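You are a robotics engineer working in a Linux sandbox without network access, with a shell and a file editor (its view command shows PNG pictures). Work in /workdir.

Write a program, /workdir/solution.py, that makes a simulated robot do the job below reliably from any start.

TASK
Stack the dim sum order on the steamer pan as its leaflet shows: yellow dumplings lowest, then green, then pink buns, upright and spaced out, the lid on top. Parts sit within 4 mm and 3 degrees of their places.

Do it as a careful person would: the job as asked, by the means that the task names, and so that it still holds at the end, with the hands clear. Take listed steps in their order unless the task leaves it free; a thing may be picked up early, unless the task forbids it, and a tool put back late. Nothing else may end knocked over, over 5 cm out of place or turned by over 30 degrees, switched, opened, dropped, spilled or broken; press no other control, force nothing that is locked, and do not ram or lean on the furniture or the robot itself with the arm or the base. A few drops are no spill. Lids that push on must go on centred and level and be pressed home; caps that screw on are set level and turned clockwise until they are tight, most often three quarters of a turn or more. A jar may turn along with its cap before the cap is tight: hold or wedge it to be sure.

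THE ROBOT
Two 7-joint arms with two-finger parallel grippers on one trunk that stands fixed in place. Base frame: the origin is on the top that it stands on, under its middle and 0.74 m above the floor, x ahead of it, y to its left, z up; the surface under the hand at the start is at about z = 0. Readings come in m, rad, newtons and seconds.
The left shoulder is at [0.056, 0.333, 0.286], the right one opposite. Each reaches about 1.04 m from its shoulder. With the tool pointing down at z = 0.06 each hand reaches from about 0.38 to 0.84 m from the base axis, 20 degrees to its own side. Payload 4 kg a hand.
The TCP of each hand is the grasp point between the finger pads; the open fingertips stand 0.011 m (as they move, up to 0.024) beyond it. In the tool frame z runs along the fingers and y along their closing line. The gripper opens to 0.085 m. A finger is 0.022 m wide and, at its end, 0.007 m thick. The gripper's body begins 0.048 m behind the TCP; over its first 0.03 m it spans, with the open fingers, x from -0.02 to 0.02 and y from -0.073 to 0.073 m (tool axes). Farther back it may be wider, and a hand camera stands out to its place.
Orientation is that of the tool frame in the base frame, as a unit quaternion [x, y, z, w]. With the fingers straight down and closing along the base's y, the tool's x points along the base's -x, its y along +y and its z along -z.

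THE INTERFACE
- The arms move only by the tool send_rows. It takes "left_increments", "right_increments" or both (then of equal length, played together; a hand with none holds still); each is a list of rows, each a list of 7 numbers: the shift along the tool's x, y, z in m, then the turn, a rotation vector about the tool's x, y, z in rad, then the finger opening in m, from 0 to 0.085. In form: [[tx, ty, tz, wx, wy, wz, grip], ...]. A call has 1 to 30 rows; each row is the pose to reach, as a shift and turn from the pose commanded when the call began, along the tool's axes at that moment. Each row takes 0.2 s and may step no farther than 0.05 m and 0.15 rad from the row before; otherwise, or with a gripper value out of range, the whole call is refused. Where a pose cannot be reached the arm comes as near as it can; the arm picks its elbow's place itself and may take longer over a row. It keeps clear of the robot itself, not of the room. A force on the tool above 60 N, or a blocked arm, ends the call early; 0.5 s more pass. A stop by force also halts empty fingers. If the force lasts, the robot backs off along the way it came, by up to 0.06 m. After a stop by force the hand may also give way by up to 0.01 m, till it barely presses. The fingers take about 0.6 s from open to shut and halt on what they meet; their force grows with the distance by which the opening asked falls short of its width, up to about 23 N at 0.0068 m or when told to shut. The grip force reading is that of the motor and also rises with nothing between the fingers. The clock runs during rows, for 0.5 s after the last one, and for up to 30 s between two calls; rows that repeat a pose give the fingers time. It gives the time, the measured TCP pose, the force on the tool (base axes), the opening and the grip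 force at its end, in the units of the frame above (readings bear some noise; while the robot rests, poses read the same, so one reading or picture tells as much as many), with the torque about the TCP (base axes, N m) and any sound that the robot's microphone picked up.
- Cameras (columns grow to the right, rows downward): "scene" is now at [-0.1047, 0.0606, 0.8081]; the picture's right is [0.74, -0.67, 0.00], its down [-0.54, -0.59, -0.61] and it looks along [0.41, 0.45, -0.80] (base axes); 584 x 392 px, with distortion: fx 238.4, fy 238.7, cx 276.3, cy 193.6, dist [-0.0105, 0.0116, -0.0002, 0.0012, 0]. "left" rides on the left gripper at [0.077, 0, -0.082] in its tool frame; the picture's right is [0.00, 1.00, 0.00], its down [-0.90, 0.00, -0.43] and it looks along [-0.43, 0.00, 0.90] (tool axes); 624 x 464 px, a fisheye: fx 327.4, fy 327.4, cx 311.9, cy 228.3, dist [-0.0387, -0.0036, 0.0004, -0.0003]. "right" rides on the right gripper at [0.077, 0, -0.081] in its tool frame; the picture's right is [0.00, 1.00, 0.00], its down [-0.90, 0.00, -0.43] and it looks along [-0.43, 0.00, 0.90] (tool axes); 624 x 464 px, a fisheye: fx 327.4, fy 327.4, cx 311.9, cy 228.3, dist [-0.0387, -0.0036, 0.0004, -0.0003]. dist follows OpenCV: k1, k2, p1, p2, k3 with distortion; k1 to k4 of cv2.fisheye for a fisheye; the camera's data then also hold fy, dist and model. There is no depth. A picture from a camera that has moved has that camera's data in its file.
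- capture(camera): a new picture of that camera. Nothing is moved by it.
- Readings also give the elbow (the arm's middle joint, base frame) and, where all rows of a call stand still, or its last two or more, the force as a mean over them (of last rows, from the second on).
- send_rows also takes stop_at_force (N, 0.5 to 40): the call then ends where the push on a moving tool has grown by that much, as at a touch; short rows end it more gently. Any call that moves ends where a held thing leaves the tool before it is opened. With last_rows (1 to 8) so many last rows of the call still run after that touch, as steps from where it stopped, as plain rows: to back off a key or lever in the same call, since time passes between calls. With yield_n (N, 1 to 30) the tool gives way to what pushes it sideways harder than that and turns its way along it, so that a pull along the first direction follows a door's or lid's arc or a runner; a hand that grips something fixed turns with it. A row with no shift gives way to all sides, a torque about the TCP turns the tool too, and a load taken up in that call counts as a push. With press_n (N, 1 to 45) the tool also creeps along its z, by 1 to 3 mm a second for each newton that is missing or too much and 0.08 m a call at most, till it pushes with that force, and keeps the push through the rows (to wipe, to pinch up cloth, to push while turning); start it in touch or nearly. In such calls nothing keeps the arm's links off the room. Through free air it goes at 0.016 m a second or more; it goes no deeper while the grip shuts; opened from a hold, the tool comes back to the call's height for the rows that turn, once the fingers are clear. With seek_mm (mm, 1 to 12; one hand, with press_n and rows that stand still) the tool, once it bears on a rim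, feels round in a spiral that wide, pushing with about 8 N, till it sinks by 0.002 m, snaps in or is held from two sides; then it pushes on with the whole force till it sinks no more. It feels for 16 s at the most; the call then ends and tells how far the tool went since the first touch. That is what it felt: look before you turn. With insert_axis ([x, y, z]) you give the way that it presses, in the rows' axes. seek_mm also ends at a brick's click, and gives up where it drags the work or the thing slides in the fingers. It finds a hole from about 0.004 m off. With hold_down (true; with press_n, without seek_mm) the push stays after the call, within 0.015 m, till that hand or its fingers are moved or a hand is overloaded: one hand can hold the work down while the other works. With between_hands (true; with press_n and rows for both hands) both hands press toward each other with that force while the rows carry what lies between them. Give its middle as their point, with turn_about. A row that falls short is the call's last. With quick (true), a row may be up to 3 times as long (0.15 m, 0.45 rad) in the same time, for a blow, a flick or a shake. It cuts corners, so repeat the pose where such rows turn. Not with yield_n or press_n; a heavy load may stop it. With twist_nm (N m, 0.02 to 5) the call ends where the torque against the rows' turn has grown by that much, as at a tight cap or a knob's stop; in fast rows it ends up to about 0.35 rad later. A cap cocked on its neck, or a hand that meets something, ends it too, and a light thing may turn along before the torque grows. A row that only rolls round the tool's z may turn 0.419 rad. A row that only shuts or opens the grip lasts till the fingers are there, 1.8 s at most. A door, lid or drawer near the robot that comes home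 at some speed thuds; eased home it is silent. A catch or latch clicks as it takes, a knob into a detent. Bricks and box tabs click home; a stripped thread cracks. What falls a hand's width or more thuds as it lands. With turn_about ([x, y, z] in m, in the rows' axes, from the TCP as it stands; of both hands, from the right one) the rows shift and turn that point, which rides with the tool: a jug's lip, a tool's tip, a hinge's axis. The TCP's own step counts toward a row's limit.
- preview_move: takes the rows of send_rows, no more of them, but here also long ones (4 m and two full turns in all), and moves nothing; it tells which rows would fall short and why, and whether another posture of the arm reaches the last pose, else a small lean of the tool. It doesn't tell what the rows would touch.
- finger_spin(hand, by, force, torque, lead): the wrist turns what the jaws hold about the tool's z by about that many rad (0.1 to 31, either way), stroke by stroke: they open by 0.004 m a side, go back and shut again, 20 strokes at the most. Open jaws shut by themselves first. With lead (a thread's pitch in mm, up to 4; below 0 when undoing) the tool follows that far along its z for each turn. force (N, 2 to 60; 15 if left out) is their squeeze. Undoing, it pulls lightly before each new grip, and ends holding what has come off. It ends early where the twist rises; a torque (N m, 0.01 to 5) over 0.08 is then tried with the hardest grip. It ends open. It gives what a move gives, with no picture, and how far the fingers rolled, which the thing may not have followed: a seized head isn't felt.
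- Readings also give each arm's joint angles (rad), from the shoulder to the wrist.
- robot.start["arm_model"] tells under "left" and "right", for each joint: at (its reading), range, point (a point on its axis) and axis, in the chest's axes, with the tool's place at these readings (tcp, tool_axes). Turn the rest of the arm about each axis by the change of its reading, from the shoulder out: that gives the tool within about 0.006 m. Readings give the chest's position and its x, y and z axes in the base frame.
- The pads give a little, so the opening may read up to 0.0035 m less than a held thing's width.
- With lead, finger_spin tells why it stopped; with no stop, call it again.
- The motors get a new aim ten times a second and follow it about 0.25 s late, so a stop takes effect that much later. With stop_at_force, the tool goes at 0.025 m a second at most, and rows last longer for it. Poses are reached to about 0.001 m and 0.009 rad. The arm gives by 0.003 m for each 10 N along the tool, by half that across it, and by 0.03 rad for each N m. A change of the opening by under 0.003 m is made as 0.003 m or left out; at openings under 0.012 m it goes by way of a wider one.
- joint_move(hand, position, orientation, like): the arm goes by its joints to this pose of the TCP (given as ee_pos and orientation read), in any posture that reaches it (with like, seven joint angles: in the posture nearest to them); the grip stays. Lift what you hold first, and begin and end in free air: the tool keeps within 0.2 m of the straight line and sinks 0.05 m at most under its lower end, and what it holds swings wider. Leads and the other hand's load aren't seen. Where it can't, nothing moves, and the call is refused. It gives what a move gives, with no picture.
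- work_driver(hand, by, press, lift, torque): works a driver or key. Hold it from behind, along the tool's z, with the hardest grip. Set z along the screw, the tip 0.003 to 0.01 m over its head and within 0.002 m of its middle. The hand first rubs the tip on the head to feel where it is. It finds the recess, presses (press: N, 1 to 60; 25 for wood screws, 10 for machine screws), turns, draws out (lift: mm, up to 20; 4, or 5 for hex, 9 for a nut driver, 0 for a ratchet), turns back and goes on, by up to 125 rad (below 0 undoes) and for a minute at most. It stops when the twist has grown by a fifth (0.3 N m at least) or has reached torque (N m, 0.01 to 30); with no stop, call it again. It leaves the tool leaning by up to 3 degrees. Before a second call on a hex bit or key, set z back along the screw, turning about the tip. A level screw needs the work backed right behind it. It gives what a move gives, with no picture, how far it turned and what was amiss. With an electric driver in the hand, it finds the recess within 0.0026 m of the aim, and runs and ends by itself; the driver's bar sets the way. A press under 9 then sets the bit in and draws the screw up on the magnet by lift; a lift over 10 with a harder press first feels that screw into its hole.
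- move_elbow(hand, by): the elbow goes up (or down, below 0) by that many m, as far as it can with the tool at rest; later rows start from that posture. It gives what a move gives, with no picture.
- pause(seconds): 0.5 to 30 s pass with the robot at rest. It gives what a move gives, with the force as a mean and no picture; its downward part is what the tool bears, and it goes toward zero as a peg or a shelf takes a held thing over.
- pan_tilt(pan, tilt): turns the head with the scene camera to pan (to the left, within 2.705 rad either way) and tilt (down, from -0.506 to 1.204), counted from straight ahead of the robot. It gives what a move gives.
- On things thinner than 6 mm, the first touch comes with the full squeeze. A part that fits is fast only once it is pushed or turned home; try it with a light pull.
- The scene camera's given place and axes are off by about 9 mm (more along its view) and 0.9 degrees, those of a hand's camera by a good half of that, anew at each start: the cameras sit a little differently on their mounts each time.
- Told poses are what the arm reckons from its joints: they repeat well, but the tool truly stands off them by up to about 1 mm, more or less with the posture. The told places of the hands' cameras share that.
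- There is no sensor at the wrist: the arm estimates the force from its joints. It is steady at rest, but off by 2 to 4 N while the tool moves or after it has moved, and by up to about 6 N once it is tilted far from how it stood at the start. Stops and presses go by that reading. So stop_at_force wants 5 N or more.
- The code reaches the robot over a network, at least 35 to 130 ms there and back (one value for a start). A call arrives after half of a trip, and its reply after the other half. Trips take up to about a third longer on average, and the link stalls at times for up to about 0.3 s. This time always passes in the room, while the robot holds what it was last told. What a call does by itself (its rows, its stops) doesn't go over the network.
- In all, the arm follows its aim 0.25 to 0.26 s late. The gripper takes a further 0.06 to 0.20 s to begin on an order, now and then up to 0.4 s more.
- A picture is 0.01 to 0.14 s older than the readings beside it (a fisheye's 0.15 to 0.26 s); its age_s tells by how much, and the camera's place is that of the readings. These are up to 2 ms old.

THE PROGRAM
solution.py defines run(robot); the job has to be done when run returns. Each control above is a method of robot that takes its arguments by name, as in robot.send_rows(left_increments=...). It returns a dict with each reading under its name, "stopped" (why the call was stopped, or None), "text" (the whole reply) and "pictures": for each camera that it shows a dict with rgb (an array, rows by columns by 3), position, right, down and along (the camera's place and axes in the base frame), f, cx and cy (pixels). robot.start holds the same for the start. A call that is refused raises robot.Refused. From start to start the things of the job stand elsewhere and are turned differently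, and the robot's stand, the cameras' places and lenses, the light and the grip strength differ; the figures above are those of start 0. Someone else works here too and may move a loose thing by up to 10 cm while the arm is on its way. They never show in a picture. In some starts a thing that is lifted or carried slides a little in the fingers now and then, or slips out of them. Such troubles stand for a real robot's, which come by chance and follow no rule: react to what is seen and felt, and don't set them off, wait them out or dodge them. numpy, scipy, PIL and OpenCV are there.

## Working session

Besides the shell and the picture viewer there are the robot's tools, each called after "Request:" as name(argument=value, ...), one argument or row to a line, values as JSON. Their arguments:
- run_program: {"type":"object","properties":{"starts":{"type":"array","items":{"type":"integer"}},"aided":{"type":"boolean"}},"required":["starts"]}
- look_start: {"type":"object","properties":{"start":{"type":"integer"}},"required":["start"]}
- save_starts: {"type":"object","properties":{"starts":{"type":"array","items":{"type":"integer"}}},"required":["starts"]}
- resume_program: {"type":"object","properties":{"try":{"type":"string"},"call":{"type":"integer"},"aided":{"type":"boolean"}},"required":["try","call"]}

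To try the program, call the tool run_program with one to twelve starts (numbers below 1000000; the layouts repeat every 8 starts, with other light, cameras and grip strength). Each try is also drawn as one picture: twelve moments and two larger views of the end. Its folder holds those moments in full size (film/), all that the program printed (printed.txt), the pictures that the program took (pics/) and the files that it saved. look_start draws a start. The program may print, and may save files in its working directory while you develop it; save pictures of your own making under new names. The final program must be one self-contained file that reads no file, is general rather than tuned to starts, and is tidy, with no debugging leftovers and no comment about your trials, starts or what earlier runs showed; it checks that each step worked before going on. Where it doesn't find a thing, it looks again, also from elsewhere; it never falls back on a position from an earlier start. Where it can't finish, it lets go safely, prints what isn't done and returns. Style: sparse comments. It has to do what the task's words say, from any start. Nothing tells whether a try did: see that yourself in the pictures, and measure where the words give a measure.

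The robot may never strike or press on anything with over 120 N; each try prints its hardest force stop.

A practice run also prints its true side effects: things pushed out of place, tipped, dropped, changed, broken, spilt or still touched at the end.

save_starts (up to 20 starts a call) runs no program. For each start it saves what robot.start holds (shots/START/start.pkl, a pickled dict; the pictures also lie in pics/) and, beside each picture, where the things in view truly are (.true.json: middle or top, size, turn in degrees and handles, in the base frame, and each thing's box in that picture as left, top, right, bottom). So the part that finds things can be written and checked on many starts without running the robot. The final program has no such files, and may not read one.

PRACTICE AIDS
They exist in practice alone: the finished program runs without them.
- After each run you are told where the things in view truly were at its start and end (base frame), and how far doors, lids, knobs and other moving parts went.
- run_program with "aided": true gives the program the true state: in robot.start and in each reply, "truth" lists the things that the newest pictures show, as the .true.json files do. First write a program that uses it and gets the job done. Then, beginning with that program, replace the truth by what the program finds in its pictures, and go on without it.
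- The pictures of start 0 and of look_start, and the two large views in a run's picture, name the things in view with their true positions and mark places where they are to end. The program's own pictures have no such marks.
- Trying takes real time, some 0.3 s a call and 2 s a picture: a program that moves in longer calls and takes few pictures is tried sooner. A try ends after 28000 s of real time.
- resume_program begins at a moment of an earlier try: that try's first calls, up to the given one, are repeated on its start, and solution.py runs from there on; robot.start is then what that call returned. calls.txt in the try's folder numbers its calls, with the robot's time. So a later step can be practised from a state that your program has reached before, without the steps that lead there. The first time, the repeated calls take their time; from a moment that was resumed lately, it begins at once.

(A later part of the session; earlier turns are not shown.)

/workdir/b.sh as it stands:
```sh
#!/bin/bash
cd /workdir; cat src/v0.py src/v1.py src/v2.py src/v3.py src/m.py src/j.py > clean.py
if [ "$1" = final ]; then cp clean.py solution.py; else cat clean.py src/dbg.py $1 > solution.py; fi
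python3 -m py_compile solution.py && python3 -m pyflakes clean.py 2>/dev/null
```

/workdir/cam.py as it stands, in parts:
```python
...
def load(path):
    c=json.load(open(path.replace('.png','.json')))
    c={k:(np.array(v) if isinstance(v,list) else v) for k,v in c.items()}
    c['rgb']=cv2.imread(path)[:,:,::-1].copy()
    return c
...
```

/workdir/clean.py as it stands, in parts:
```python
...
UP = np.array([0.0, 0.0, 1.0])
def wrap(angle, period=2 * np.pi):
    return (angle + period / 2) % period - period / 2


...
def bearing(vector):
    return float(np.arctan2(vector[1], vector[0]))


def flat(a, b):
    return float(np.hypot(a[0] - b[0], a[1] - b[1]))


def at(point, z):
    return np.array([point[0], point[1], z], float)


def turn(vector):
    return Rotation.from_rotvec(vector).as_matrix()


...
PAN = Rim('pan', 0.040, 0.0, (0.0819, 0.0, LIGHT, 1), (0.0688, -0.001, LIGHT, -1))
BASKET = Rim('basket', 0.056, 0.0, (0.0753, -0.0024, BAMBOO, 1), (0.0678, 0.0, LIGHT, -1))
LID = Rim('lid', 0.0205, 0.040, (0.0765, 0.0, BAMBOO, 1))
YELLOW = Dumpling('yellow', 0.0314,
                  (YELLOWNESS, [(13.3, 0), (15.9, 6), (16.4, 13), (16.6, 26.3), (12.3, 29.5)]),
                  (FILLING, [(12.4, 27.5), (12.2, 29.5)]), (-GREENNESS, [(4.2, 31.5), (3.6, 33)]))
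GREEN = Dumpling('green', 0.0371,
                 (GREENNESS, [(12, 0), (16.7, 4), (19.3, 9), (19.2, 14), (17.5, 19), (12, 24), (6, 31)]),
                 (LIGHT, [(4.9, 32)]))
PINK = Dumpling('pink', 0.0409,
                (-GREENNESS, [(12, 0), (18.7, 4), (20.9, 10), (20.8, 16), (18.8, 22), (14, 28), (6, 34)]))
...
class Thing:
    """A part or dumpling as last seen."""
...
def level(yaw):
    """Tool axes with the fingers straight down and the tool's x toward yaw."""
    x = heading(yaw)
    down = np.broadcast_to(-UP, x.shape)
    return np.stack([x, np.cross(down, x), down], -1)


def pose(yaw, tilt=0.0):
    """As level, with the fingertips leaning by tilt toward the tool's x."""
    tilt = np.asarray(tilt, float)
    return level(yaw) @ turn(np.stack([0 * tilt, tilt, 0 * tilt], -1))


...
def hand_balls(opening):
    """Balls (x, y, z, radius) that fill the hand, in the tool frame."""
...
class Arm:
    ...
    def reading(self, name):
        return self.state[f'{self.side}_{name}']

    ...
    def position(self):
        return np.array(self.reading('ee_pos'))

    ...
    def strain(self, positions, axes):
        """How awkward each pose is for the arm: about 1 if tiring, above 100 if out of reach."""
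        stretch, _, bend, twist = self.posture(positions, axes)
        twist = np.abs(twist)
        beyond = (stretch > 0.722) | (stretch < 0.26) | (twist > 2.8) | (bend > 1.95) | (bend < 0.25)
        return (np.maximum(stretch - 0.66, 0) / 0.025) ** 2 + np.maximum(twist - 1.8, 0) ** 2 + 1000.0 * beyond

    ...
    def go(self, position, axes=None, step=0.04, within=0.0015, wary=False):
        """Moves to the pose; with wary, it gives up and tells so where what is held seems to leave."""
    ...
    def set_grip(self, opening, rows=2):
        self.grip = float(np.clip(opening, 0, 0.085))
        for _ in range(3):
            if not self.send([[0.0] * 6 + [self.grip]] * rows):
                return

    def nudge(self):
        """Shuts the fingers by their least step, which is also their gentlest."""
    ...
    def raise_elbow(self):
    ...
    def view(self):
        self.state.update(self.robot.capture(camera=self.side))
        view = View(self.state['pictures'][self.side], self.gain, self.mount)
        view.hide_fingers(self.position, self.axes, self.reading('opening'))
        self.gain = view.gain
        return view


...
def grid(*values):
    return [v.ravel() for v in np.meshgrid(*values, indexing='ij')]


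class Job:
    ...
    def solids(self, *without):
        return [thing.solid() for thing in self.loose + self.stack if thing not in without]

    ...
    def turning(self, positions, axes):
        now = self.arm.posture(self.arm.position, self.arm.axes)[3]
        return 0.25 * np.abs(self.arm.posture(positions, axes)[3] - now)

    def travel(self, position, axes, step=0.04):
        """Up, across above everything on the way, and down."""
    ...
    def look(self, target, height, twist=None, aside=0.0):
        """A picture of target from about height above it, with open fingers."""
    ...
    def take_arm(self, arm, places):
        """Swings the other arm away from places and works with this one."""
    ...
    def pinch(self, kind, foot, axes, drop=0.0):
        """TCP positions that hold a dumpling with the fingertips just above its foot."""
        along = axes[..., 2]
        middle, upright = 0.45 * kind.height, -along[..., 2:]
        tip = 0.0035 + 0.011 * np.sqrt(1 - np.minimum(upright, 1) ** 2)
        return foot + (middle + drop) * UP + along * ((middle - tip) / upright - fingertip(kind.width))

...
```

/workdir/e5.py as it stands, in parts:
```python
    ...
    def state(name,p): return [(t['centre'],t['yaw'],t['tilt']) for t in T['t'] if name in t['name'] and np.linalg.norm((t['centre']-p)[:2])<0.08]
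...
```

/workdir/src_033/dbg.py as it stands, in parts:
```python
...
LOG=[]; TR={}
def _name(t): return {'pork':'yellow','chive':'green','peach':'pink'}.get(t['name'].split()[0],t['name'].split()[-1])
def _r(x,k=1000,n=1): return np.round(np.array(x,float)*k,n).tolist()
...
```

```bash
cd /workdir; python3 - <<'E'
import pickle,glob,collections
R=[]
for f in sorted(glob.glob('runs/020_*/rec.pkl')):
    for r in pickle.load(open(f,'rb')): r['run']=f[5:16]; R.append(r)
print(len(R),set((r['run'],r['S']) for r in R))
for k in 'ygp':
  for d in (2,2.6,3.2):
    X=[r for r in R if r['name'][0]==k and r['d']==d]
    print(k,d,len(X),'a',sorted(collections.Counter(r['a'][0] for r in X).items()))
    print('     b',sorted(collections.Counter(r['b'][0] for r in X).items()),'F',sorted(r['b'][1] for r in X)[::max(1,len(X)//8)],max(r['b'][1] for r in X), 'lifted',sum(r['z']>.02 for r in X if r['z']!=1),'/',sum(r['z']!=1 for r in X))
E
cat runs/017_*/printed.txt | cut -c1-400 | head -30; cat e12.py | sed -n 22,52p | cut -c1-240
```

```text
498 {('020_start10', 20.3), ('020_start43', 33.1), ('020_start44', 29.4), ('020_start8/', 15.4)}
y 2 108 a [(-1.4, 37), (-1.3, 6), (-1.0, 14), (-0.9, 31), (-0.7, 5), (-0.6, 4), (-0.5, 11)]
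     b [(0.4, 1), (0.9, 1), (1.0, 24), (1.2, 1), (1.4, 42), (1.5, 8), (1.7, 8), (1.8, 14), (1.9, 8), (2.2, 1)] F [0.1, 0.6, 0.8, 1.0, 1.1, 1.2, 1.3, 1.5, 1.8] 2.0 lifted 36 / 36
y 2.6 90 a [(-1.4, 1), (-1.0, 14), (-0.9, 7), (-0.7, 14), (-0.6, 9), (-0.5, 17), (-0.3, 5), (-0.2, 10), (-0.1, 11), (0.1, 2)]
     b [(0.5, 1), (1.4, 13), (1.7, 21), (1.8, 19), (1.9, 7), (2.2, 23), (2.5, 1), (2.6, 3), (3.0, 2)] F [0.0, 0.6, 0.8, 1.0, 1.2, 1.4, 1.6, 1.8, 2.4] 2.5 lifted 30 / 30
y 3.2 90 a [(-0.7, 5), (-0.5, 1), (-0.3, 13), (-0.2, 5), (-0.1, 13), (0.1, 42), (0.4, 9), (0.5, 2)]
     b [(0.4, 1), (1.4, 5), (1.5, 1), (1.7, 4), (1.8, 4), (1.9, 3), (2.2, 31), (2.5, 3), (2.6, 23), (3.0, 12), (3.1, 2), (4.1, 1)] F [0.0, 0.5, 0.8, 1.0, 1.2, 1.5, 1.8, 2.0, 2.4] 17.7 lifted 30 / 30
g 2 36 a [(-1.8, 9), (-1.4, 4), (-1.3, 8), (-1.2, 2), (-1.1, 4), (-1.0, 3), (-0.9, 6)]
     b [(-0.1, 1), (0.0, 1), (0.7, 1), (0.8, 3), (1.1, 3), (1.2, 13), (1.4, 4), (1.5, 7), (1.8, 3)] F [0.0, 0.1, 0.7, 0.9, 1.1, 1.2, 1.3, 1.4, 1.5] 2.1 lifted 12 / 12
g 2.6 30 a [(-1.1, 2), (-1.0, 3), (-0.9, 5), (-0.5, 7), (-0.4, 5), (-0.3, 4), (-0.2, 1), (0.0, 3)]
     b [(0.8, 1), (1.2, 4), (1.4, 5), (1.5, 4), (1.8, 5), (2.0, 4), (2.2, 4), (2.3, 3)] F [0.3, 0.6, 0.8, 1.1, 1.3, 1.4, 1.4, 1.6, 1.8, 1.9] 2.5 lifted 10 / 10
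g 3.2 36 a [(-0.5, 2), (-0.4, 1), (-0.3, 1), (-0.2, 5), (-0.1, 13), (0.0, 4), (0.4, 9), (0.7, 1)]
     b [(1.1, 1), (1.4, 2), (1.8, 9), (2.0, 2), (2.2, 9), (2.3, 4), (2.5, 3), (2.7, 2), (2.8, 2), (3.3, 1), (3.6, 1)] F [0.1, 0.5, 0.9, 1.1, 1.3, 1.5, 1.7, 1.9, 2.1] 2.4 lifted 11 / 12
p 2 36 a [(-1.9, 1), (-1.6, 3), (-1.5, 10), (-1.2, 9), (-1.1, 8), (-0.7, 5)]
     b [(-0.3, 1), (-0.1, 1), (0.2, 1), (0.6, 5), (0.9, 1), (1.0, 4), (1.2, 13), (1.3, 4), (1.6, 2), (1.7, 4)] F [0.1, 0.5, 0.6, 0.7, 0.9, 1.0, 1.2, 1.3, 1.4] 1.8 lifted 12 / 12
p 2.6 36 a [(-1.2, 2), (-1.1, 1), (-0.9, 5), (-0.7, 12), (-0.4, 3), (-0.3, 8), (-0.1, 1), (0.1, 1), (0.2, 3)]
     b [(1.2, 6), (1.6, 9), (1.7, 8), (2.0, 9), (2.4, 2), (2.5, 1), (2.6, 1)] F [0.0, 0.4, 0.7, 0.9, 1.0, 1.2, 1.2, 1.3, 1.8] 2.1 lifted 12 / 12
p 3.2 36 a [(-0.9, 2), (-0.7, 7), (-0.4, 3), (-0.3, 2), (-0.1, 2), (0.1, 4), (0.2, 13), (0.4, 1), (0.6, 2)]
     b [(0.2, 1), (0.6, 2), (1.2, 5), (1.6, 2), (1.7, 3), (2.0, 11), (2.4, 1), (2.5, 3), (2.6, 4), (2.7, 2), (2.8, 2)] F [0.0, 1.0, 1.2, 1.3, 1.3, 1.6, 1.8, 1.9, 2.0] 3.1 lifted 12 / 12
[]
Traceback (most recent call last):
  File "solution.py", line 1267, in run
    o=[(job.state['time_s'],arm.reading('opening'),arm.reading('grip_force'))]+sample(20)
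                                                                               ~~~~~~^^^^
  File "solution.py", line 1255, in sample
    o.append((r['time_s'],r['left_opening'],r['left_grip_force']))
              ~^^^^^^^^^^
KeyError: 'time_s'
[]
Traceback (most recent call last):
  File "solution.py", line 1267, in run
    o=[(job.state['time_s'],arm.reading('opening'),arm.reading('grip_force'))]+sample(20)
                                                                               ~~~~~~^^^^
  File "solution.py", line 1255, in sample
    o.append((r['time_s'],r['left_opening'],r['left_grip_force']))
              ~^^^^^^^^^^
KeyError: 'time_s'
    Arm.send=send
    def one(o):
        arm.grip=o; arm.send([[0]*6+[o]]); return round((k.width-arm.reading('opening'))*1e3,1),arm.reading('grip_force')
    def rd(): return round(job.state['time_s']-t0,2),round((k.width-arm.reading('opening'))*1e3,1),arm.reading('grip_force')
    try:
      for f in foods[::-1]:
        k=f.shape
        yaws,leans=grid(YAWS,np.arange(0,.51,.05)); A=pose(yaws,leans); P=job.pinch(k,f.centre,A)
        cost=job.cost(P,A,hand_balls(k.width+.028),job.solids(f),.008)+job.turning(P,A)+arm.strain(P+.07*UP,A)+5*leans
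        if cost.min()>100: continue
        A=A[cost.argmin()]; arm.grip=k.width+.012
        job.travel(job.pinch(k,f.centre,A)+.06*UP,A); arm.view(); job.state.update(robot.pause(seconds=3)); c,tilt=cur(k,f.centre)
        if flat(c,f.centre)>.004: f.centre=c; continue
        p=job.pinch(k,c,A); arm.go(p,A,.012,within=.0007)
        for rep in range(14 if k is YELLOW else 44):
            mode=MODES[rng.integers(len(MODES))]; d=DS[rng.integers(len(DS))]; stops.clear()
            st={'s3':3.2,'s4':4.5,'s12':12,'s28':28,'made':3,'ramp':8,'saf':8,'two':4.5}[mode]
            o=k.width-d*1e-3
            if st<8: one(k.width+.009)
            a=one(o+st*1e-3); t0=job.state['time_s']; stops.append('|')
            if mode=='made': o=o+.0007
            arm.grip=o
            if mode=='ramp': arm.send([[0]*6+[x] for x in np.linspace(o+.008,o,9)[1:]])
            elif mode=='saf': arm.send([[0,0,.0003,0,0,0,o]],stop_at_force=20)
            else: arm.send([[0]*6+[o]]*(2 if mode=='two' else 1))
            b=rd(); stops.append('|'); arm.send([[0,0,float((p-arm.position)@A[:,2])+.0002*(-1)**rep,0,0,0,o]]); b2=rd()
            REC.append(dict(S=S,name=k.name[0]+str(foods.index(f)),d=d,mode=mode,a=a,b=b,b2=b2,stops=''.join(stops)))
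            c2,tilt=cur(k,c)
            if tilt>4 or flat(c2,c)>.005: break
        arm.set_grip(k.width+.012); arm.go(p+.06*UP,A,within=.004)
    except Trouble as t: print(t)
```

```bash
cd /workdir; python3 - <<'E'
import pickle,glob,collections
for run in ('018','019'):
  R=[]
  for f in sorted(glob.glob(f'runs/{run}_*/rec.pkl')):
    for r in pickle.load(open(f,'rb')):
        if isinstance(r,dict): r['run']=f[5:16]
        R.append(r)
  print(run,len(R),R[:1])
R=[r for r in R if 'mode' in r]
for mode in sorted(set(r['mode'] for r in R)):
    o=[]
    for d in sorted(set(r['d'] for r in R)):
        X=[r for r in R if r['mode']==mode and r['d']==d]
        sp=[r for r in X if max(r['b'][2],r['b2'][2])>4 or 'c' in r['stops'].split('|')[1]]
        o.append('%s:%d/%d'%(d,len(sp),len(X)))
    print(mode,o)
for r in R:
    if max(r['b'][2],r['b2'][2])>4 or 'c' in r['stops'].split('|')[1]: print(r['run'][9:],r['name'],r['mode'],r['d'],r['a'],r['b'],r['b2'],r['stops'])
E
```

```text
018 4 [20.3]
019 1151 [{'S': 20.3, 'name': 'p9', 'd': 1, 'mode': 's12', 'a': (-12.7, 0.2), 'b': (1.1, 1.0, 0.7), 'b2': (1.9, 1.0, 0.5), 'stops': '||', 'run': '019_start10'}]
made ['0:0/52', '1:0/42', '2:0/48']
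ramp ['0:0/55', '1:0/35', '2:7/53']
s12 ['0:2/64', '1:6/38', '2:6/45']
s28 ['0:3/56', '1:4/51', '2:7/36']
s3 ['0:0/57', '1:3/46', '2:8/45']
s4 ['0:0/47', '1:6/56', '2:10/48']
saf ['0:0/52', '1:2/56', '2:6/49']
two ['0:0/38', '1:1/42', '2:5/40']
10 p9 s4 1 (-3.2, 0.0) (1.7, 0.6, 0.2) (2.4, 0.6, 0.9) |c|
10 p9 s4 2 (-2.4, 0.2) (0.7, 3.3, 18.3) (1.4, 1.6, 0.1) ||M
10 p9 s3 2 (-1.1, 0.0) (1.7, 1.6, 0.1) (2.2, 1.2, 0.8) |c|M
10 p9 saf 2 (-6.4, 0.0) (1.1, 6.0, 12.2) (1.6, 1.2, 0.1) ||M
10 p9 s4 2 (-2.4, 0.1) (1.5, 1.6, 0.1) (2.3, 1.6, 0.8) |c|
10 p8 s3 1 (-2.4, 0.0) (1.3, 7.3, 6.6) (1.9, -0.7, 0.0) ||M
10 p8 two 2 (-2.4, 0.0) (1.6, 1.2, 0.1) (2.4, 1.2, 0.7) |c|
10 p8 saf 2 (-6.4, 0.0) (0.9, 4.6, 15.3) (1.6, 1.6, 0.3) ||M
10 p8 s12 2 (-10.3, 0.0) (1.5, 1.2, 0.0) (2.2, 1.0, 0.1) |c|
10 p7 ramp 2 (-6.4, 0.1) (2.7, 1.0, 2.2) (3.4, 1.2, 1.0) |c|
10 p7 s3 1 (-2.4, 0.1) (1.5, 1.0, 0.8) (2.3, 1.0, 0.1) |c|
10 p7 s3 1 (-1.9, 0.1) (1.6, 0.2, 0.1) (2.2, 0.2, 0.0) |c|M
10 p7 s12 1 (-11.6, 0.0) (1.0, 2.5, 17.4) (1.7, 1.0, 0.7) ||M
10 p7 s3 2 (-1.5, 0.0) (0.8, 2.0, 5.7) (1.5, 1.0, 0.6) ||M
10 p7 s28 2 (-26.3, 0.1) (1.7, 1.2, 0.0) (2.4, 1.2, 0.6) |c|
10 g6 s4 1 (-3.2, 0.1) (1.7, 0.8, 0.6) (2.6, 0.8, 0.3) |c|
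10 g6 s4 2 (-2.8, 0.0) (0.9, 3.9, 18.2) (1.6, 1.4, 0.4) ||M
10 g6 s12 2 (-10.2, 0.1) (1.6, 1.4, 0.5) (2.3, 1.4, 0.7) |c|
10 g5 s4 2 (-2.6, 0.0) (1.5, 1.2, 0.6) (2.2, 1.4, 0.3) |c|
10 g5 s12 2 (-10.6, 0.0) (1.6, 1.4, 1.3) (2.1, 1.8, 0.9) |c|M
10 g5 two 2 (-2.6, 0.1) (1.5, 1.4, 0.8) (2.2, 1.8, 0.4) |c|
10 g5 s4 2 (-2.2, 0.0) (1.3, 6.7, 10.1) (1.8, 1.4, 0.1) ||M
10 g4 s28 0 (-28.0, 0.2) (1.6, -0.5, 0.1) (2.5, -0.1, 0.8) |c|
10 g4 s3 2 (-1.8, 0.6) (1.7, 1.2, 0.7) (2.4, 1.4, 1.0) |c|
10 g4 s4 1 (-3.2, 0.1) (1.5, 0.8, 0.1) (2.3, 0.4, 0.7) |c|
10 g4 s28 1 (-27.4, 0.1) (1.0, 1.8, 19.1) (1.8, 0.8, 0.6) ||M
10 g4 s12 1 (-11.2, 0.1) (1.6, 0.8, 0.4) (2.4, 0.8, 0.4) |c|
10 g4 s4 1 (-3.2, 0.0) (1.5, 0.8, 0.1) (2.3, 0.8, 0.2) |c|
10 g4 saf 1 (-7.2, 0.1) (1.1, 5.6, 12.5) (1.6, 1.2, 0.2) ||M
10 y3 s28 2 (-26.6, 0.0) (1.8, 1.8, 0.4) (2.6, 1.8, 0.5) |c|
10 y3 s4 2 (-2.2, 0.0) (1.9, 1.8, 0.0) (2.6, 1.4, 0.4) |c|
10 y3 two 2 (-2.2, 0.1) (1.4, 1.4, 0.1) (2.2, 1.4, 0.3) |c|
10 y2 s12 2 (-10.6, 0.1) (0.9, 2.6, 12.0) (1.7, 1.8, 0.0) ||M
10 y0 s12 0 (-12.3, 0.1) (1.7, 0.1, 0.1) (2.5, -0.1, 0.1) |c|
38 p9 s28 2 (-26.2, 0.1) (1.8, 1.7, 0.7) (2.6, 2.2, 0.6) |c|
38 p8 s4 2 (-2.7, 0.1) (1.5, 1.3, 0.1) (2.3, 1.3, 0.0) |c|
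38 p7 s12 1 (-11.5, 0.2) (1.7, 0.4, 0.1) (2.5, 0.4, 0.5) |c|
38 g6 s4 2 (-2.5, 0.0) (1.0, 3.9, 30.0) (1.7, 1.5, 0.1) ||M
38 g4 s12 0 (-12.4, 0.0) (1.7, -1.4, 0.1) (2.5, -1.4, 0.0) |c|
38 g4 s12 2 (-10.2, 0.0) (1.9, 1.9, 0.0) (2.6, 1.5, 0.1) |c|
38 y3 s28 1 (-27.3, 0.1) (1.8, 1.0, 0.2) (2.6, 1.0, 0.3) |c|
38 y0 s4 1 (-3.4, 0.1) (1.0, 3.9, 26.5) (1.7, 0.6, 0.0) ||M
38 y0 saf 2 (-6.7, 0.2) (1.0, 6.1, 22.8) (1.6, 1.7, 0.1) ||M
43 p9 ramp 2 (-5.9, 0.1) (2.6, 0.6, 0.1) (3.3, 0.6, 0.0) |c|
43 p7 s28 2 (-26.4, 0.0) (1.7, 1.7, 1.1) (2.5, 1.7, 1.8) |c|
43 p7 ramp 2 (-6.6, 0.0) (2.6, 2.0, 0.4) (3.4, 2.0, 0.6) |c|
43 g6 s4 2 (-2.5, 0.1) (0.9, 2.5, 10.5) (1.7, 1.1, 2.2) ||M
43 g6 s3 2 (-1.4, 0.0) (0.8, 3.3, 7.7) (1.4, 1.1, 1.8) ||M
43 g5 s12 1 (-12.6, 0.1) (1.0, 1.8, 8.2) (1.6, 0.0, 2.1) ||M
43 g5 saf 1 (-7.2, 0.0) (1.0, 1.8, 9.0) (1.6, -0.3, 3.3) ||M
43 g5 ramp 2 (-6.1, 0.0) (2.6, 0.4, 0.1) (3.3, 0.4, 0.0) |c|
43 g4 two 2 (-2.5, 0.0) (1.6, 1.5, 1.5) (2.4, 1.5, 2.2) |c|
43 g4 s28 0 (-28.4, 0.0) (1.6, -1.4, 0.0) (2.3, -1.4, 0.0) |c|
43 y3 s28 2 (-26.6, 0.1) (1.7, 1.5, 1.6) (2.4, 1.5, 2.3) |c|
43 y3 s12 2 (-10.4, 0.0) (1.7, 1.5, 2.3) (2.4, 1.5, 2.1) |c|
43 y3 s28 1 (-27.3, 0.1) (1.6, -0.3, 2.9) (2.5, 0.1, 1.0) |c|
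43 y3 ramp 2 (-6.0, 0.0) (2.7, 2.2, 0.1) (3.5, 1.9, 0.5) |c|
43 y2 saf 2 (-6.0, 0.0) (1.0, 3.0, 8.9) (1.7, 1.2, 3.5) ||M
43 y2 saf 2 (-6.0, 0.2) (1.0, 2.6, 10.3) (1.7, 1.5, 2.1) ||M
43 y1 s3 2 (-1.4, 0.1) (1.6, 0.1, 4.0) (2.3, 1.5, 0.6) |c|
43 y1 saf 2 (-6.8, 0.1) (1.0, 3.0, 16.5) (1.8, 1.9, 0.0) ||M
43 y0 s4 1 (-3.5, 0.1) (1.6, -0.3, 3.1) (3.1, 0.4, 1.6) |c|
43 y0 s28 1 (-27.3, 0.0) (1.7, 0.4, 1.6) (2.4, 0.4, 1.1) |c|
44 p9 s3 2 (-1.5, 0.2) (1.2, 8.5, 9.7) (1.9, 0.4, 0.1) ||M
44 p8 s3 2 (-1.2, 0.1) (1.5, 1.7, 0.5) (2.3, 1.7, 0.4) |c|
44 p8 two 2 (-2.6, 0.1) (1.7, 1.7, 0.8) (2.4, 1.7, 0.3) |c|
44 p7 s3 2 (-1.5, 0.4) (1.4, 0.1, 0.4) (2.9, 2.0, 3.5) |c|
44 p7 s12 1 (-11.5, 0.0) (1.8, 0.4, 0.9) (2.6, 0.4, 0.8) |c|
44 g6 ramp 2 (-6.1, 0.0) (2.6, 1.2, 1.8) (3.4, 1.5, 1.0) |c|
44 g4 s28 0 (-28.0, 0.0) (1.9, -1.2, 0.1) (2.7, -1.2, 0.3) |c|
44 g4 two 1 (-3.4, 0.1) (2.1, 1.2, 0.0) (2.9, 0.6, 0.4) |c|
44 g4 s4 2 (-2.1, 0.0) (1.7, 1.5, 0.0) (2.5, 1.5, 0.3) |c|
44 g4 ramp 2 (-6.4, 0.1) (2.6, 1.5, 0.0) (3.4, 1.5, 0.4) |c|
44 g4 s28 2 (-26.6, 0.0) (1.0, 5.8, 19.7) (1.7, 2.0, 0.1) ||M
44 y2 s12 1 (-11.0, 0.0) (1.7, 0.6, 0.1) (2.5, 0.6, 0.0) |c|
44 y0 s28 2 (-26.1, 0.1) (1.7, 1.4, 0.3) (2.5, 1.7, 0.6) |c|
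```

```bash
cd /workdir; cat > e22.py <<'E'

def run(robot):
    job=Job(robot); arm=job.arms[0]; k=YELLOW
    def rd(tag): print(tag,job.state['time_s'],'ask %.1f'%(arm.grip*1e3),'op %.1f'%(arm.reading('opening')*1e3),'F',arm.reading('grip_force'),arm.reading('contact_force'),_r(arm.position),(job.state.get('stopped') or '')[:60])
    old=Arm.send
    def send(self,rows,**kw):
        r=old(self,rows,**kw); rd('  send'); return r
    Arm.send=send
    rd('start'); print(job.state.get('text'))
    arm.set_grip(k.width*.935+.006,1); arm.nudge(); v=arm.view()
    for t in job.state['truth']:
        if flat(t['centre'],arm.position)<.08: print(t)
    print(_r(arm.axes,1,3))
E
./b.sh e22.py; sed -n 55,75p runs/034_start67/calls.txt | tr '\n' ';'
```

```text
55 94.2 s send_rows;56 95.5 s send_rows;57 96.9 s send_rows;58 98.5 s send_rows;59 100.3 s send_rows;60 100.5 s capture;61 105.6 s send_rows;62 107.1 s send_rows;63 107.2 s capture;64 110.8 s send_rows;65 111.6 s send_rows;66 111.7 s capture;67 113.3 s send_rows;68 113.4 s capture;69 115.1 s send_rows;70 115.9 s send_rows;71 116.9 s send_rows;72 118.2 s send_rows;73 119.7 s send_rows;74 121.7 s send_rows;75 121.8 s capture;
```

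Request:
resume_program(
  try="034_start77",
  call=119,
  aided=true,
)

```text
start 77: the program ran to its end; ended at 229 s after 3 calls; force stops 0; side effects: dimsum pork1 is still touched; picture: runs/037_start77/film.png
truly, at the start (base frame, m): dim sum basket middle [0.601, 0.106, 0.04], turned 78.0 degrees; pork dumpling middle [0.738, 0.605, 0.03], turned 79.0 degrees; pork dumpling middle [0.692, 0.69, 0.03], turned 129.0 degrees; pork dumpling middle [0.631, 0.702, 0.03], turned 179.0 degrees; pork dumpling middle [0.495, 0.653, 0.03], turned -131.0 degrees; dim sum basket middle [0.428, 0.13, 0.04], turned 79.0 degrees; chive dumpling middle [0.616, 0.629, 0.032], turned 129.0 degrees; chive dumpling middle [0.509, 0.726, 0.032], turned 179.0 degrees; dim sum basket middle [0.461, 0.302, 0.04], turned 79.0 degrees; peach bun middle [0.677, 0.617, 0.034], turned 79.0 degrees; peach bun middle [0.556, 0.641, 0.034], turned 129.0 degrees; peach bun middle [0.57, 0.714, 0.034], turned 179.0 degrees; dim sum lid middle [0.5, 0.504, 0.042], turned 79.0 degrees; dim sum leaflet middle [0.564, 0.354, 0.089], turned 130.0 degrees; staff t-shirt middle [0.301, -0.097, 0.044], its own corners (two of the hem, then the upper outer ends) [[0.395, -0.106, 0.004], [0.287, -0.113, 0.002], [0.405, 0.014, 0.012], [0.358, -0.169, 0.001]], the middle of its top edge [0.199, -0.043, 0.005], 12% lying open; dim sum board middle [0.569, 0.393, 0.006], turned 79.0 degrees
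truly, at the end (base frame, m): dim sum basket middle [0.601, 0.106, 0.04], turned 78.0 degrees; pork dumpling middle [0.738, 0.605, 0.03], turned 78.0 degrees; pork dumpling middle [0.692, 0.69, 0.03], turned 129.0 degrees; pork dumpling middle [0.631, 0.702, 0.03], turned 179.0 degrees; pork dumpling middle [0.495, 0.653, 0.03], turned -131.0 degrees; dim sum basket middle [0.428, 0.13, 0.04], turned 79.0 degrees; chive dumpling middle [0.753, 0.677, 0.032], turned 79.0 degrees; chive dumpling middle [0.616, 0.629, 0.032], turned 129.0 degrees; chive dumpling middle [0.509, 0.726, 0.032], turned 179.0 degrees; dim sum basket middle [0.628, 0.381, 0.073], turned 79.0 degrees; peach bun middle [0.677, 0.617, 0.034], turned 79.0 degrees; peach bun middle [0.556, 0.641, 0.034], turned 129.0 degrees; peach bun middle [0.57, 0.714, 0.034], turned 179.0 degrees; dim sum lid middle [0.5, 0.504, 0.042], turned 79.0 degrees; dim sum tray middle [0.624, 0.665, 0.018], turned 79.0 degrees; steamer pan middle [0.628, 0.381, 0.032], turned 79.0 degrees
start 226.1 ask 44.1 op 44.1 F 0.1 [0.5, 0.8, 2.2] [734.5, 603.5, 45.2] 
time_s: 226.1
left_ee_pos: [0.7345, 0.6035, 0.0452]
left_orientation: [0.958, 0.259, 0.121, -0.03]
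left_contact_force: [0.5, 0.8, 2.2]
left_ft_torque: [-0.2, 0.2, -0.13]
left_opening: 0.0441
left_grip_force: 0.1
left_joint angles: [-0.319, 1.077, 0.134, 0.958, -0.11, 0.866, -0.099]
left_elbow: [0.41, 0.4519, 0.485]
right_ee_pos: [0.3493, -0.6335, 0.3802]
right_orientation: [0.921, -0.389, -0.001, 0.002]
right_contact_force: [0.2, -0.1, 0.2]
right_ft_torque: [0.12, 0.03, -0.09]
right_opening: 0.0851
right_grip_force: 0.0
right_joint angles: [-0.29, 0.284, 0.731, 1.349, -0.183, 1.578, 0.201]
right_elbow: [0.1751, -0.3721, 0.6881]
left joints allow a turn about the tool's z of: [3.665, -3.316]
chest position: [-0.0001, 0.0, 0.2857]
chest axes: [[1.0, 0.0, 0.0], [0.0, 1.0, 0.0], [0.0, 0.0, 1.0]]
head pan, tilt: [0.391, 0.89]
  send 227.1 ask 35.4 op 35.0 F 0.2 [0.5, 0.8, 2.2] [734.5, 603.5, 45.1] 
  send 228.4 ask 32.9 op 32.3 F 0.6 [0.6, 0.9, 2.3] [734.5, 603.5, 45.1] 
{'name': 'pork dumpling', 'centre': [0.738, 0.605, 0.03], 'size': [0.033, 0.031, 0.028], 'yaw': 78.0, 'tilt': 0, 'foot_top_z': [0.016, 0.044]}
{'name': 'chive dumpling', 'centre': [0.753, 0.677, 0.032], 'size': [0.039, 0.037, 0.031], 'yaw': 79.0, 'tilt': 0, 'foot_top_z': [0.016, 0.047]}
{'name': 'peach bun', 'centre': [0.677, 0.617, 0.034], 'size': [0.043, 0.041, 0.035], 'yaw': 79.0, 'tilt': 0, 'foot_top_z': [0.016, 0.051]}
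[[0.837, 0.503, 0.216], [0.489, -0.864, 0.12], [0.247, 0.005, -0.969]]
```

```bash
cd /workdir; python3 - <<'E'
import pickle,glob,collections
R=[]
for f in sorted(glob.glob('runs/020_*/rec.pkl')):
    for r in pickle.load(open(f,'rb')): r['run']=f[14:16]; R.append(r)
print(collections.Counter((r['d'],r['stops']) for r in R))
for r in R:
    if r['b'][0]-r['a'][0]<1.7 or r['b'][1]>3: print(r['run'],r['name'],r['d'],r['a'],r['b'],r['b2'],r['stops'],round(r['z'],3))
R=[]
for f in sorted(glob.glob(f'runs/019_*/rec.pkl')):
    for r in pickle.load(open(f,'rb')): r['run']=f[14:16]; R.append(r)
for m in ('made','s3','s12'):
  for run in ('10','38','43','44'):
    print(m,run,sorted(collections.Counter(r['b'][0] for r in R if r['mode']==m and r['run']==run).items()))
E
grep -h "side\|broken" runs/020_*/printed.txt | head
```

```text
Counter({(2, '|'): 139, (2.6, '|'): 133, (3.2, '|'): 120, (2, 'rr|'): 23, (3.2, '|c'): 17, (3.2, 'rr|'): 11, (2.6, 'rr|'): 8, (2, '|rr'): 8, (2, '|c'): 7, (2.6, '|c'): 6, (3.2, '|cr'): 6, (2.6, '|rr'): 5, (3.2, '|rr'): 4, (2, 'rr|c'): 2, (2, 'rr|M'): 1, (2.6, '|M'): 1, (3.2, '|crrrr'): 1, (3.2, 'rr|c'): 1, (2.6, '|rrM'): 1, (3.2, '|M'): 1, (2.6, '|cr'): 1, (3.2, '|crc'): 1, (2.6, 'rr|c'): 1})
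10 y3 3.2 (-0.1, 0.2) (1.4, 0.6) (1.4, 0.6) |c 1
10 p2 3.2 (0.2, 0.6) (1.6, 1.6) (2.0, 1.6) | 1
10 p2 3.2 (-0.7, 0.7) (0.6, 1.2) (0.6, 0.5) |cr 1
10 p2 3.2 (-0.7, 0.6) (0.6, 1.3) (0.6, 0.9) |cr 0.039
43 y1 3.2 (-0.3, 0.3) (0.4, 0.1) (0.4, 0.1) |crrrr 1
43 y2 2 (-1.0, 0.7) (0.4, 1.4) (1.2, 1.0) |c 1
43 y4 3.2 (0.1, 0.5) (1.5, 0.4) (1.5, 0.6) |c 1
43 y4 3.2 (0.4, 0.1) (1.9, 1.0) (2.2, 0.7) |c 0.04
43 g1 2 (-1.1, 0.0) (0.0, 0.1) (0.0, 0.4) |c 1
43 g3 3.2 (0.4, 1.4) (1.8, 1.3) (1.8, 1.3) |c 1
43 g3 3.2 (0.0, 0.4) (1.1, 0.1) (1.5, 0.9) |c 1
43 p3 3.2 (-0.9, 0.0) (0.2, 3.1) (0.9, 0.6) |c 1
44 g1 3.2 (0.4, 0.5) (2.0, 0.2) (2.3, 0.9) |c 0.04
8/ y3 3.2 (0.1, 0.2) (1.4, 0.9) (1.4, 0.5) |c 0.04
8/ y3 3.2 (0.1, 1.2) (1.4, 0.7) (1.4, 0.7) |cr 1
8/ y3 3.2 (0.1, 0.4) (1.4, 0.9) (1.0, 0.8) |cr 0.041
8/ y3 3.2 (0.1, 0.3) (4.1, 17.7) (-7.5, 0.2) |M 1
8/ y3 3.2 (0.1, 0.8) (1.4, 0.7) (1.4, 0.6) |c 1
8/ g1 2.6 (-0.5, 0.1) (0.8, 2.5) (1.2, 1.2) |c 0.04
8/ g2 3.2 (-0.1, 0.9) (1.4, 0.5) (1.4, 0.5) |crc 1
8/ g2 3.2 (-0.1, 0.0) (1.4, 0.1) (1.4, 0.0) |c 0.0
8/ p1 2.6 (-0.3, 0.4) (1.2, 0.8) (1.2, 0.6) rr|c 1
8/ p2 3.2 (0.2, 1.3) (1.6, 1.8) (2.0, 1.4) | 1
8/ p2 3.2 (-0.3, 0.0) (1.2, 0.0) (1.2, 0.8) |c 1
8/ p3 2 (-1.5, 0.8) (-0.3, 0.7) (-0.3, 0.2) |c 1
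made 10 [(0.7, 1), (0.8, 3), (1.2, 15), (1.3, 22)]
made 38 [(0.8, 5), (1.0, 1), (1.2, 5), (1.3, 26)]
made 43 [(1.2, 11), (1.3, 18), (1.5, 1)]
made 44 [(0.8, 2), (0.9, 1), (1.0, 1), (1.2, 2), (1.3, 26), (1.4, 1), (1.5, 1)]
s3 10 [(0.8, 1), (1.2, 8), (1.3, 24), (1.5, 1), (1.6, 1), (1.7, 2)]
s3 38 [(0.8, 1), (1.2, 4), (1.3, 30)]
s3 43 [(0.8, 5), (0.9, 1), (1.0, 1), (1.2, 12), (1.3, 19), (1.6, 1)]
s3 44 [(0.8, 1), (1.2, 2), (1.3, 30), (1.4, 3), (1.5, 1)]
s12 10 [(0.9, 9), (1.0, 16), (1.1, 6), (1.2, 2), (1.3, 1), (1.4, 1), (1.5, 1), (1.6, 3), (1.7, 1)]
s12 38 [(0.9, 6), (1.0, 26), (1.1, 5), (1.2, 4), (1.7, 2), (1.9, 1)]
s12 43 [(0.9, 7), (1.0, 18), (1.1, 4), (1.2, 3), (1.3, 1), (1.4, 2), (1.5, 1), (1.7, 1)]
s12 44 [(1.0, 18), (1.1, 2), (1.2, 4), (1.7, 1), (1.8, 1)]
```

```bash
cd /workdir; cat > e23.py <<'E'

def run(robot):
    job=Job(robot); arm=job.arms[0]; rng=np.random.default_rng(int(np.asarray(robot.start['pictures']['scene']['rgb']).sum()))
    K={'yellow':YELLOW,'green':GREEN,'pink':PINK}
    job.take_arm(arm,[np.array([.55,.5,0])]); arm.go([.5,.62,.36],level(1.0),within=.02); arm.raise_elbow(); arm.view()
    arm.set_grip(0,4); S=arm.reading('grip_force'); arm.set_grip(.05); print('S',S)
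    for t in job.state['truth']:
        n=_name(t); c=np.array(t['centre'])
        if n in K: job.loose.append(Thing(K[n],at(c,.016)))
        elif n=='lid': job.loose.append(Thing(LID,at(c,.0325)))
        elif n=='basket': job.loose.append(Thing(BASKET,at(c,.068)))
        elif n=='pan': job.loose.append(Thing(PAN,at(c,.052)))
    foods=[t for t in job.loose if isinstance(t.shape,Dumpling)]; cnt={}; REC=[]
    def cur(k,p):
        ts=[u for u in job.state['truth'] if _name(u)==k.name]
        u=min(ts,key=lambda u:flat(u['centre'],p)); return np.array(u['centre'])-UP*u['size'][2]/2,u['tilt'],np.radians(u['yaw']),u['size']
    def one(o):
        t=job.state['time_s']; arm.grip=o; s=arm.send([[0]*6+[o]])
        return round(o*1e3,1),round(arm.reading('opening')*1e3,1),arm.reading('grip_force'),round(job.state['time_s']-t,1),s
    try:
      for i,f in enumerate(foods):
        k=f.shape; cnt[k.name]=cnt.get(k.name,0)+1; DS=PLAN[cnt[k.name]-1]
        for _ in range(3):
            job.look(f.centre,.2); job.state.update(robot.pause(seconds=2)); c,tilt,yaw,size=cur(k,f.centre); f.centre=at(c,.016)
            yaws,leans=grid(yaw+np.pi/2+np.radians(np.arange(0,360,36)),np.arange(0,.51,.05)); A=pose(yaws,leans); P=job.pinch(k,f.centre,A)
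            cost=job.cost(P,A,hand_balls(k.width+.012),job.solids(f),.008)+job.turning(P,A)+arm.strain(P+.07*UP,A)+5*leans
            A=A[cost.argmin()]; arm.grip=k.width+.012
            if cost.min()>100: break
            job.travel(job.pinch(k,f.centre,A)+.06*UP,A); arm.view(); arm.go(job.pinch(k,f.centre,A)-A[:,2]*(k.height+.002),A,.02); job.state.update(robot.pause(seconds=2)); arm.view()
            if flat(cur(k,f.centre)[0],f.centre)<.002: break
        if cost.min()>100: continue
        for rep in range(18):
            c,tilt,yaw,size=cur(k,f.centre)
            if tilt>5 or abs(c[2]-.016)>.003 or flat(c,f.centre)>.008: print('off',k.name,cnt[k.name],rep); break
            A=turn(wrap(yaw-bearing(A[:,1]),np.pi/5)*UP)@A
            p=job.pinch(k,at(c,.016),A); d=DS[rng.integers(len(DS))]; W=k.width*1.0515
            arm.grip=k.width+.012; arm.go(p,A,.012,within=.001); one(W+.010)
            seq=[one(W+(6-d)*1e-3)]
            for n in range(2):
                o=arm.reading('opening')
                for j in range(4):
                    seq.append(one(o-(2.1+.3*j)*1e-3))
                    if o-arm.reading('opening')>.001 or seq[-1][4]: break
            r=dict(S=S,name=k.name[0]+str(cnt[k.name]),d=d,W=round(W*1e3,1),seq=seq,size=size,rel=np.degrees(wrap(yaw-bearing(A[:,1]),np.pi/5)))
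            if rep%2:
                ok=arm.go(p+.012*UP,A,.012,within=.004,wary=True); c2,t2,y2,_=cur(k,c)
                r.update(z=round((c2[2]-c[2]-arm.position[2]+p[2])*1e3,1),ok=ok,op=round(arm.reading('opening')*1e3,1),dy=round(np.degrees(y2-yaw)))
                if r['z']>-4: arm.go(p+.0008*UP,A,.005,within=.001)
            one(W+.008); REC.append(r)
        arm.go(arm.position+.06*UP,within=.004)
    except Trouble as t: print(t)
    pickle.dump(REC,open('rec.pkl','wb')); pickle.dump(LOG,open('log.pkl','wb'))
    print([(r['name'],r['d']) for r in REC if any(s[4] or s[2]>4 for s in r['seq'])])
PLAN=[(.7,1.1,1.5),(1.5,1.9),(2.3,2.7,3.1),(1.1,1.5)]
E
./b.sh e23.py
```

```text
(no output)
```

Request:
run_program(
  starts=[67,77,43,8],
  aided=true,
)

```text
start 67: the program ran to its end; ended at 1700 s after 1442 calls; force stops 0; side effects: none; picture: runs/038_start67/film.png
truly, at the start (base frame, m): dim sum basket middle [0.574, 0.185, 0.04], turned 80.0 degrees; pork dumpling middle [0.702, 0.686, 0.03], turned 80.0 degrees; pork dumpling middle [0.655, 0.77, 0.03], turned 130.0 degrees; pork dumpling middle [0.594, 0.781, 0.03], turned 180.0 degrees; pork dumpling middle [0.458, 0.731, 0.03], turned -130.0 degrees; dim sum basket middle [0.401, 0.207, 0.04], turned 80.0 degrees; chive dumpling middle [0.716, 0.759, 0.032], turned 80.0 degrees; chive dumpling middle [0.58, 0.709, 0.032], turned 130.0 degrees; chive dumpling middle [0.472, 0.803, 0.032], turned 180.0 degrees; dim sum basket middle [0.432, 0.379, 0.04], turned 80.0 degrees; peach bun middle [0.641, 0.697, 0.034], turned 80.0 degrees; peach bun middle [0.519, 0.72, 0.034], turned 130.0 degrees; peach bun middle [0.533, 0.792, 0.034], turned 180.0 degrees; dim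 sum lid middle [0.466, 0.581, 0.042], turned 80.0 degrees; staff t-shirt middle [0.278, -0.023, 0.044], its own corners (two of the hem, then the upper outer ends) [[0.372, -0.031, 0.004], [0.264, -0.04, 0.002], [0.38, 0.09, 0.012], [0.336, -0.094, 0.001]], the middle of its top edge [0.175, 0.029, 0.005], 12% lying open; dim sum leaflet middle [0.248, 0.59, 0.133], turned 79.0 degrees
truly, at the end (base frame, m): dim sum basket middle [0.574, 0.185, 0.04], turned 80.0 degrees; pork dumpling middle [0.702, 0.683, 0.03], turned 80.0 degrees; pork dumpling middle [0.654, 0.768, 0.03], turned 128.0 degrees; pork dumpling middle [0.595, 0.778, 0.03], turned 180.0 degrees; pork dumpling middle [0.462, 0.73, 0.03], turned -131.0 degrees; dim sum basket middle [0.401, 0.207, 0.04], turned 80.0 degrees; chive dumpling middle [0.719, 0.757, 0.032], turned 78.0 degrees; chive dumpling middle [0.58, 0.704, 0.032], turned 129.0 degrees; chive dumpling middle [0.475, 0.771, 0.032], turned -177.0 degrees; dim sum basket middle [0.432, 0.379, 0.04], turned 80.0 degrees; peach bun middle [0.642, 0.697, 0.034], turned 83.0 degrees; peach bun middle [0.519, 0.714, 0.034], turned 129.0 degrees; peach bun middle [0.537, 0.792, 0.034], turned -177.0 degrees; dim sum lid middle [0.466, 0.581, 0.042], turned 80.0 degrees; dim sum tray middle [0.587, 0.745, 0.018], turned 80.0 degrees; dim sum board middle [0.537, 0.471, 0.006], turned 80.0 degrees
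S 26.2
[('y3', 3.1), ('g3', 3.1), ('g3', 3.1), ('g3', 3.1), ('g3', 3.1), ('g3', 3.1), ('p3', 2.7), ('p3', 3.1), ('p3', 3.1)]

start 77: the program ran to its end; ended at 1741 s after 1495 calls; force stops 0; side effects: none; picture: runs/038_start77/film.png
truly, at the start (base frame, m): dim sum basket middle [0.601, 0.106, 0.04], turned 78.0 degrees; pork dumpling middle [0.738, 0.605, 0.03], turned 79.0 degrees; pork dumpling middle [0.692, 0.69, 0.03], turned 129.0 degrees; pork dumpling middle [0.631, 0.702, 0.03], turned 179.0 degrees; pork dumpling middle [0.495, 0.653, 0.03], turned -131.0 degrees; dim sum basket middle [0.428, 0.13, 0.04], turned 79.0 degrees; chive dumpling middle [0.616, 0.629, 0.032], turned 129.0 degrees; chive dumpling middle [0.509, 0.726, 0.032], turned 179.0 degrees; dim sum basket middle [0.461, 0.302, 0.04], turned 79.0 degrees; peach bun middle [0.677, 0.617, 0.034], turned 79.0 degrees; peach bun middle [0.556, 0.641, 0.034], turned 129.0 degrees; peach bun middle [0.57, 0.714, 0.034], turned 179.0 degrees; dim sum lid middle [0.5, 0.504, 0.042], turned 79.0 degrees; dim sum leaflet middle [0.564, 0.354, 0.089], turned 130.0 degrees; staff t-shirt middle [0.301, -0.097, 0.044], its own corners (two of the hem, then the upper outer ends) [[0.395, -0.106, 0.004], [0.287, -0.113, 0.002], [0.405, 0.014, 0.012], [0.358, -0.169, 0.001]], the middle of its top edge [0.199, -0.043, 0.005], 12% lying open; dim sum board middle [0.569, 0.393, 0.006], turned 79.0 degrees
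truly, at the end (base frame, m): dim sum basket middle [0.601, 0.106, 0.04], turned 78.0 degrees; pork dumpling middle [0.736, 0.611, 0.03], turned 77.0 degrees; pork dumpling middle [0.689, 0.693, 0.03], turned 129.0 degrees; pork dumpling middle [0.628, 0.705, 0.03], turned 178.0 degrees; pork dumpling middle [0.493, 0.654, 0.03], turned -131.0 degrees; dim sum basket middle [0.428, 0.13, 0.04], turned 79.0 degrees; chive dumpling middle [0.75, 0.679, 0.032], turned 80.0 degrees; chive dumpling middle [0.614, 0.632, 0.032], turned 128.0 degrees; chive dumpling middle [0.509, 0.729, 0.032], turned 178.0 degrees; dim sum basket middle [0.461, 0.302, 0.04], turned 79.0 degrees; peach bun middle [0.671, 0.62, 0.034], turned 88.0 degrees; peach bun middle [0.555, 0.645, 0.034], turned 129.0 degrees; peach bun middle [0.57, 0.718, 0.034], turned 179.0 degrees; dim sum lid middle [0.5, 0.504, 0.042], turned 79.0 degrees; dim sum tray middle [0.624, 0.665, 0.018], turned 79.0 degrees; dim sum board middle [0.569, 0.393, 0.006], turned 79.0 degrees
S 34.5
[('y3', 2.7), ('g3', 3.1)]

start 43: the program ran to its end; ended at 1683 s after 1522 calls; force stops 0; side effects: none; picture: runs/038_start43/film.png
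truly, at the start (base frame, m): dim sum basket middle [0.574, 0.185, 0.04], turned 80.0 degrees; pork dumpling middle [0.702, 0.686, 0.03], turned 80.0 degrees; pork dumpling middle [0.655, 0.77, 0.03], turned 130.0 degrees; pork dumpling middle [0.594, 0.781, 0.03], turned 180.0 degrees; pork dumpling middle [0.458, 0.731, 0.03], turned -130.0 degrees; dim sum basket middle [0.401, 0.207, 0.04], turned 80.0 degrees; chive dumpling middle [0.716, 0.759, 0.032], turned 80.0 degrees; chive dumpling middle [0.58, 0.709, 0.032], turned 130.0 degrees; chive dumpling middle [0.472, 0.803, 0.032], turned 180.0 degrees; dim sum basket middle [0.432, 0.379, 0.04], turned 80.0 degrees; peach bun middle [0.641, 0.697, 0.034], turned 80.0 degrees; peach bun middle [0.519, 0.72, 0.034], turned 130.0 degrees; peach bun middle [0.533, 0.792, 0.034], turned 180.0 degrees; dim sum lid middle [0.466, 0.581, 0.042], turned 80.0 degrees; staff t-shirt middle [0.278, -0.023, 0.044], its own corners (two of the hem, then the upper outer ends) [[0.372, -0.031, 0.004], [0.264, -0.04, 0.002], [0.38, 0.09, 0.012], [0.336, -0.094, 0.001]], the middle of its top edge [0.175, 0.029, 0.005], 12% lying open; dim sum leaflet middle [0.248, 0.59, 0.133], turned 79.0 degrees
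truly, at the end (base frame, m): dim sum basket middle [0.574, 0.185, 0.04], turned 80.0 degrees; pork dumpling middle [0.706, 0.684, 0.03], turned 80.0 degrees; pork dumpling middle [0.657, 0.77, 0.03], turned 129.0 degrees; pork dumpling middle [0.595, 0.781, 0.03], turned 180.0 degrees; pork dumpling middle [0.459, 0.731, 0.03], turned -133.0 degrees; dim sum basket middle [0.401, 0.207, 0.04], turned 80.0 degrees; chive dumpling middle [0.715, 0.76, 0.032], turned 81.0 degrees; chive dumpling middle [0.581, 0.714, 0.032], turned 128.0 degrees; chive dumpling middle [0.472, 0.797, 0.032], turned -180.0 degrees; dim sum basket middle [0.432, 0.379, 0.04], turned 80.0 degrees; peach bun middle [0.645, 0.697, 0.034], turned 76.0 degrees; peach bun middle [0.519, 0.717, 0.034], turned 130.0 degrees; peach bun middle [0.533, 0.793, 0.034], turned 180.0 degrees; dim sum lid middle [0.466, 0.581, 0.042], turned 80.0 degrees; dim sum tray middle [0.587, 0.745, 0.018], turned 80.0 degrees; dim sum board middle [0.537, 0.471, 0.006], turned 80.0 degrees
S 33.0
[('g3', 3.1), ('g3', 2.7), ('g3', 3.1), ('p3', 3.1), ('p3', 3.1)]

start 8: the program ran to its end; ended at 1628 s after 1488 calls; force stops 0; side effects: none; picture: runs/038_start8/film.png
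truly, at the start (base frame, m): dim sum basket middle [0.548, 0.223, 0.04], turned 82.0 degrees; pork dumpling middle [0.657, 0.729, 0.03], turned 82.0 degrees; pork dumpling middle [0.606, 0.811, 0.03], turned 132.0 degrees; pork dumpling middle [0.544, 0.82, 0.03], turned -178.0 degrees; pork dumpling middle [0.411, 0.764, 0.03], turned -128.0 degrees; dim sum basket middle [0.375, 0.238, 0.04], turned 82.0 degrees; chive dumpling middle [0.667, 0.803, 0.032], turned 82.0 degrees; chive dumpling middle [0.534, 0.747, 0.032], turned 132.0 degrees; chive dumpling middle [0.421, 0.837, 0.032], turned -178.0 degrees; dim sum basket middle [0.399, 0.411, 0.04], turned 82.0 degrees; peach bun middle [0.595, 0.738, 0.034], turned 82.0 degrees; peach bun middle [0.472, 0.755, 0.034], turned 132.0 degrees; peach bun middle [0.483, 0.828, 0.034], turned -178.0 degrees; dim sum lid middle [0.424, 0.614, 0.042], turned 82.0 degrees; staff t-shirt middle [0.261, 0.004, 0.044], its own corners (two of the hem, then the upper outer ends) [[0.356, -0.001, 0.004], [0.248, -0.014, 0.002], [0.359, 0.121, 0.012], [0.322, -0.065, 0.001]], the middle of its top edge [0.156, 0.051, 0.005], 12% lying open; dim sum leaflet middle [0.221, 0.59, 0.133], turned 82.0 degrees
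truly, at the end (base frame, m): dim sum basket middle [0.548, 0.223, 0.04], turned 82.0 degrees; pork dumpling middle [0.657, 0.729, 0.03], turned 82.0 degrees; pork dumpling middle [0.607, 0.813, 0.03], turned 133.0 degrees; pork dumpling middle [0.546, 0.82, 0.03], turned -180.0 degrees; pork dumpling middle [0.411, 0.767, 0.03], turned -127.0 degrees; dim sum basket middle [0.375, 0.238, 0.04], turned 82.0 degrees; chive dumpling middle [0.667, 0.802, 0.032], turned 82.0 degrees; chive dumpling middle [0.535, 0.75, 0.032], turned 131.0 degrees; chive dumpling middle [0.422, 0.835, 0.032], turned -177.0 degrees; dim sum basket middle [0.399, 0.411, 0.04], turned 82.0 degrees; peach bun middle [0.597, 0.742, 0.034], turned 83.0 degrees; peach bun middle [0.476, 0.76, 0.034], turned 132.0 degrees; peach bun middle [0.502, 0.801, 0.034], turned -179.0 degrees; dim sum lid middle [0.424, 0.614, 0.042], turned 82.0 degrees; dim sum tray middle [0.539, 0.783, 0.018], turned 82.0 degrees; dim sum board middle [0.5, 0.508, 0.006], turned 82.0 degrees
S 20.2
[('g3', 2.7)]
```

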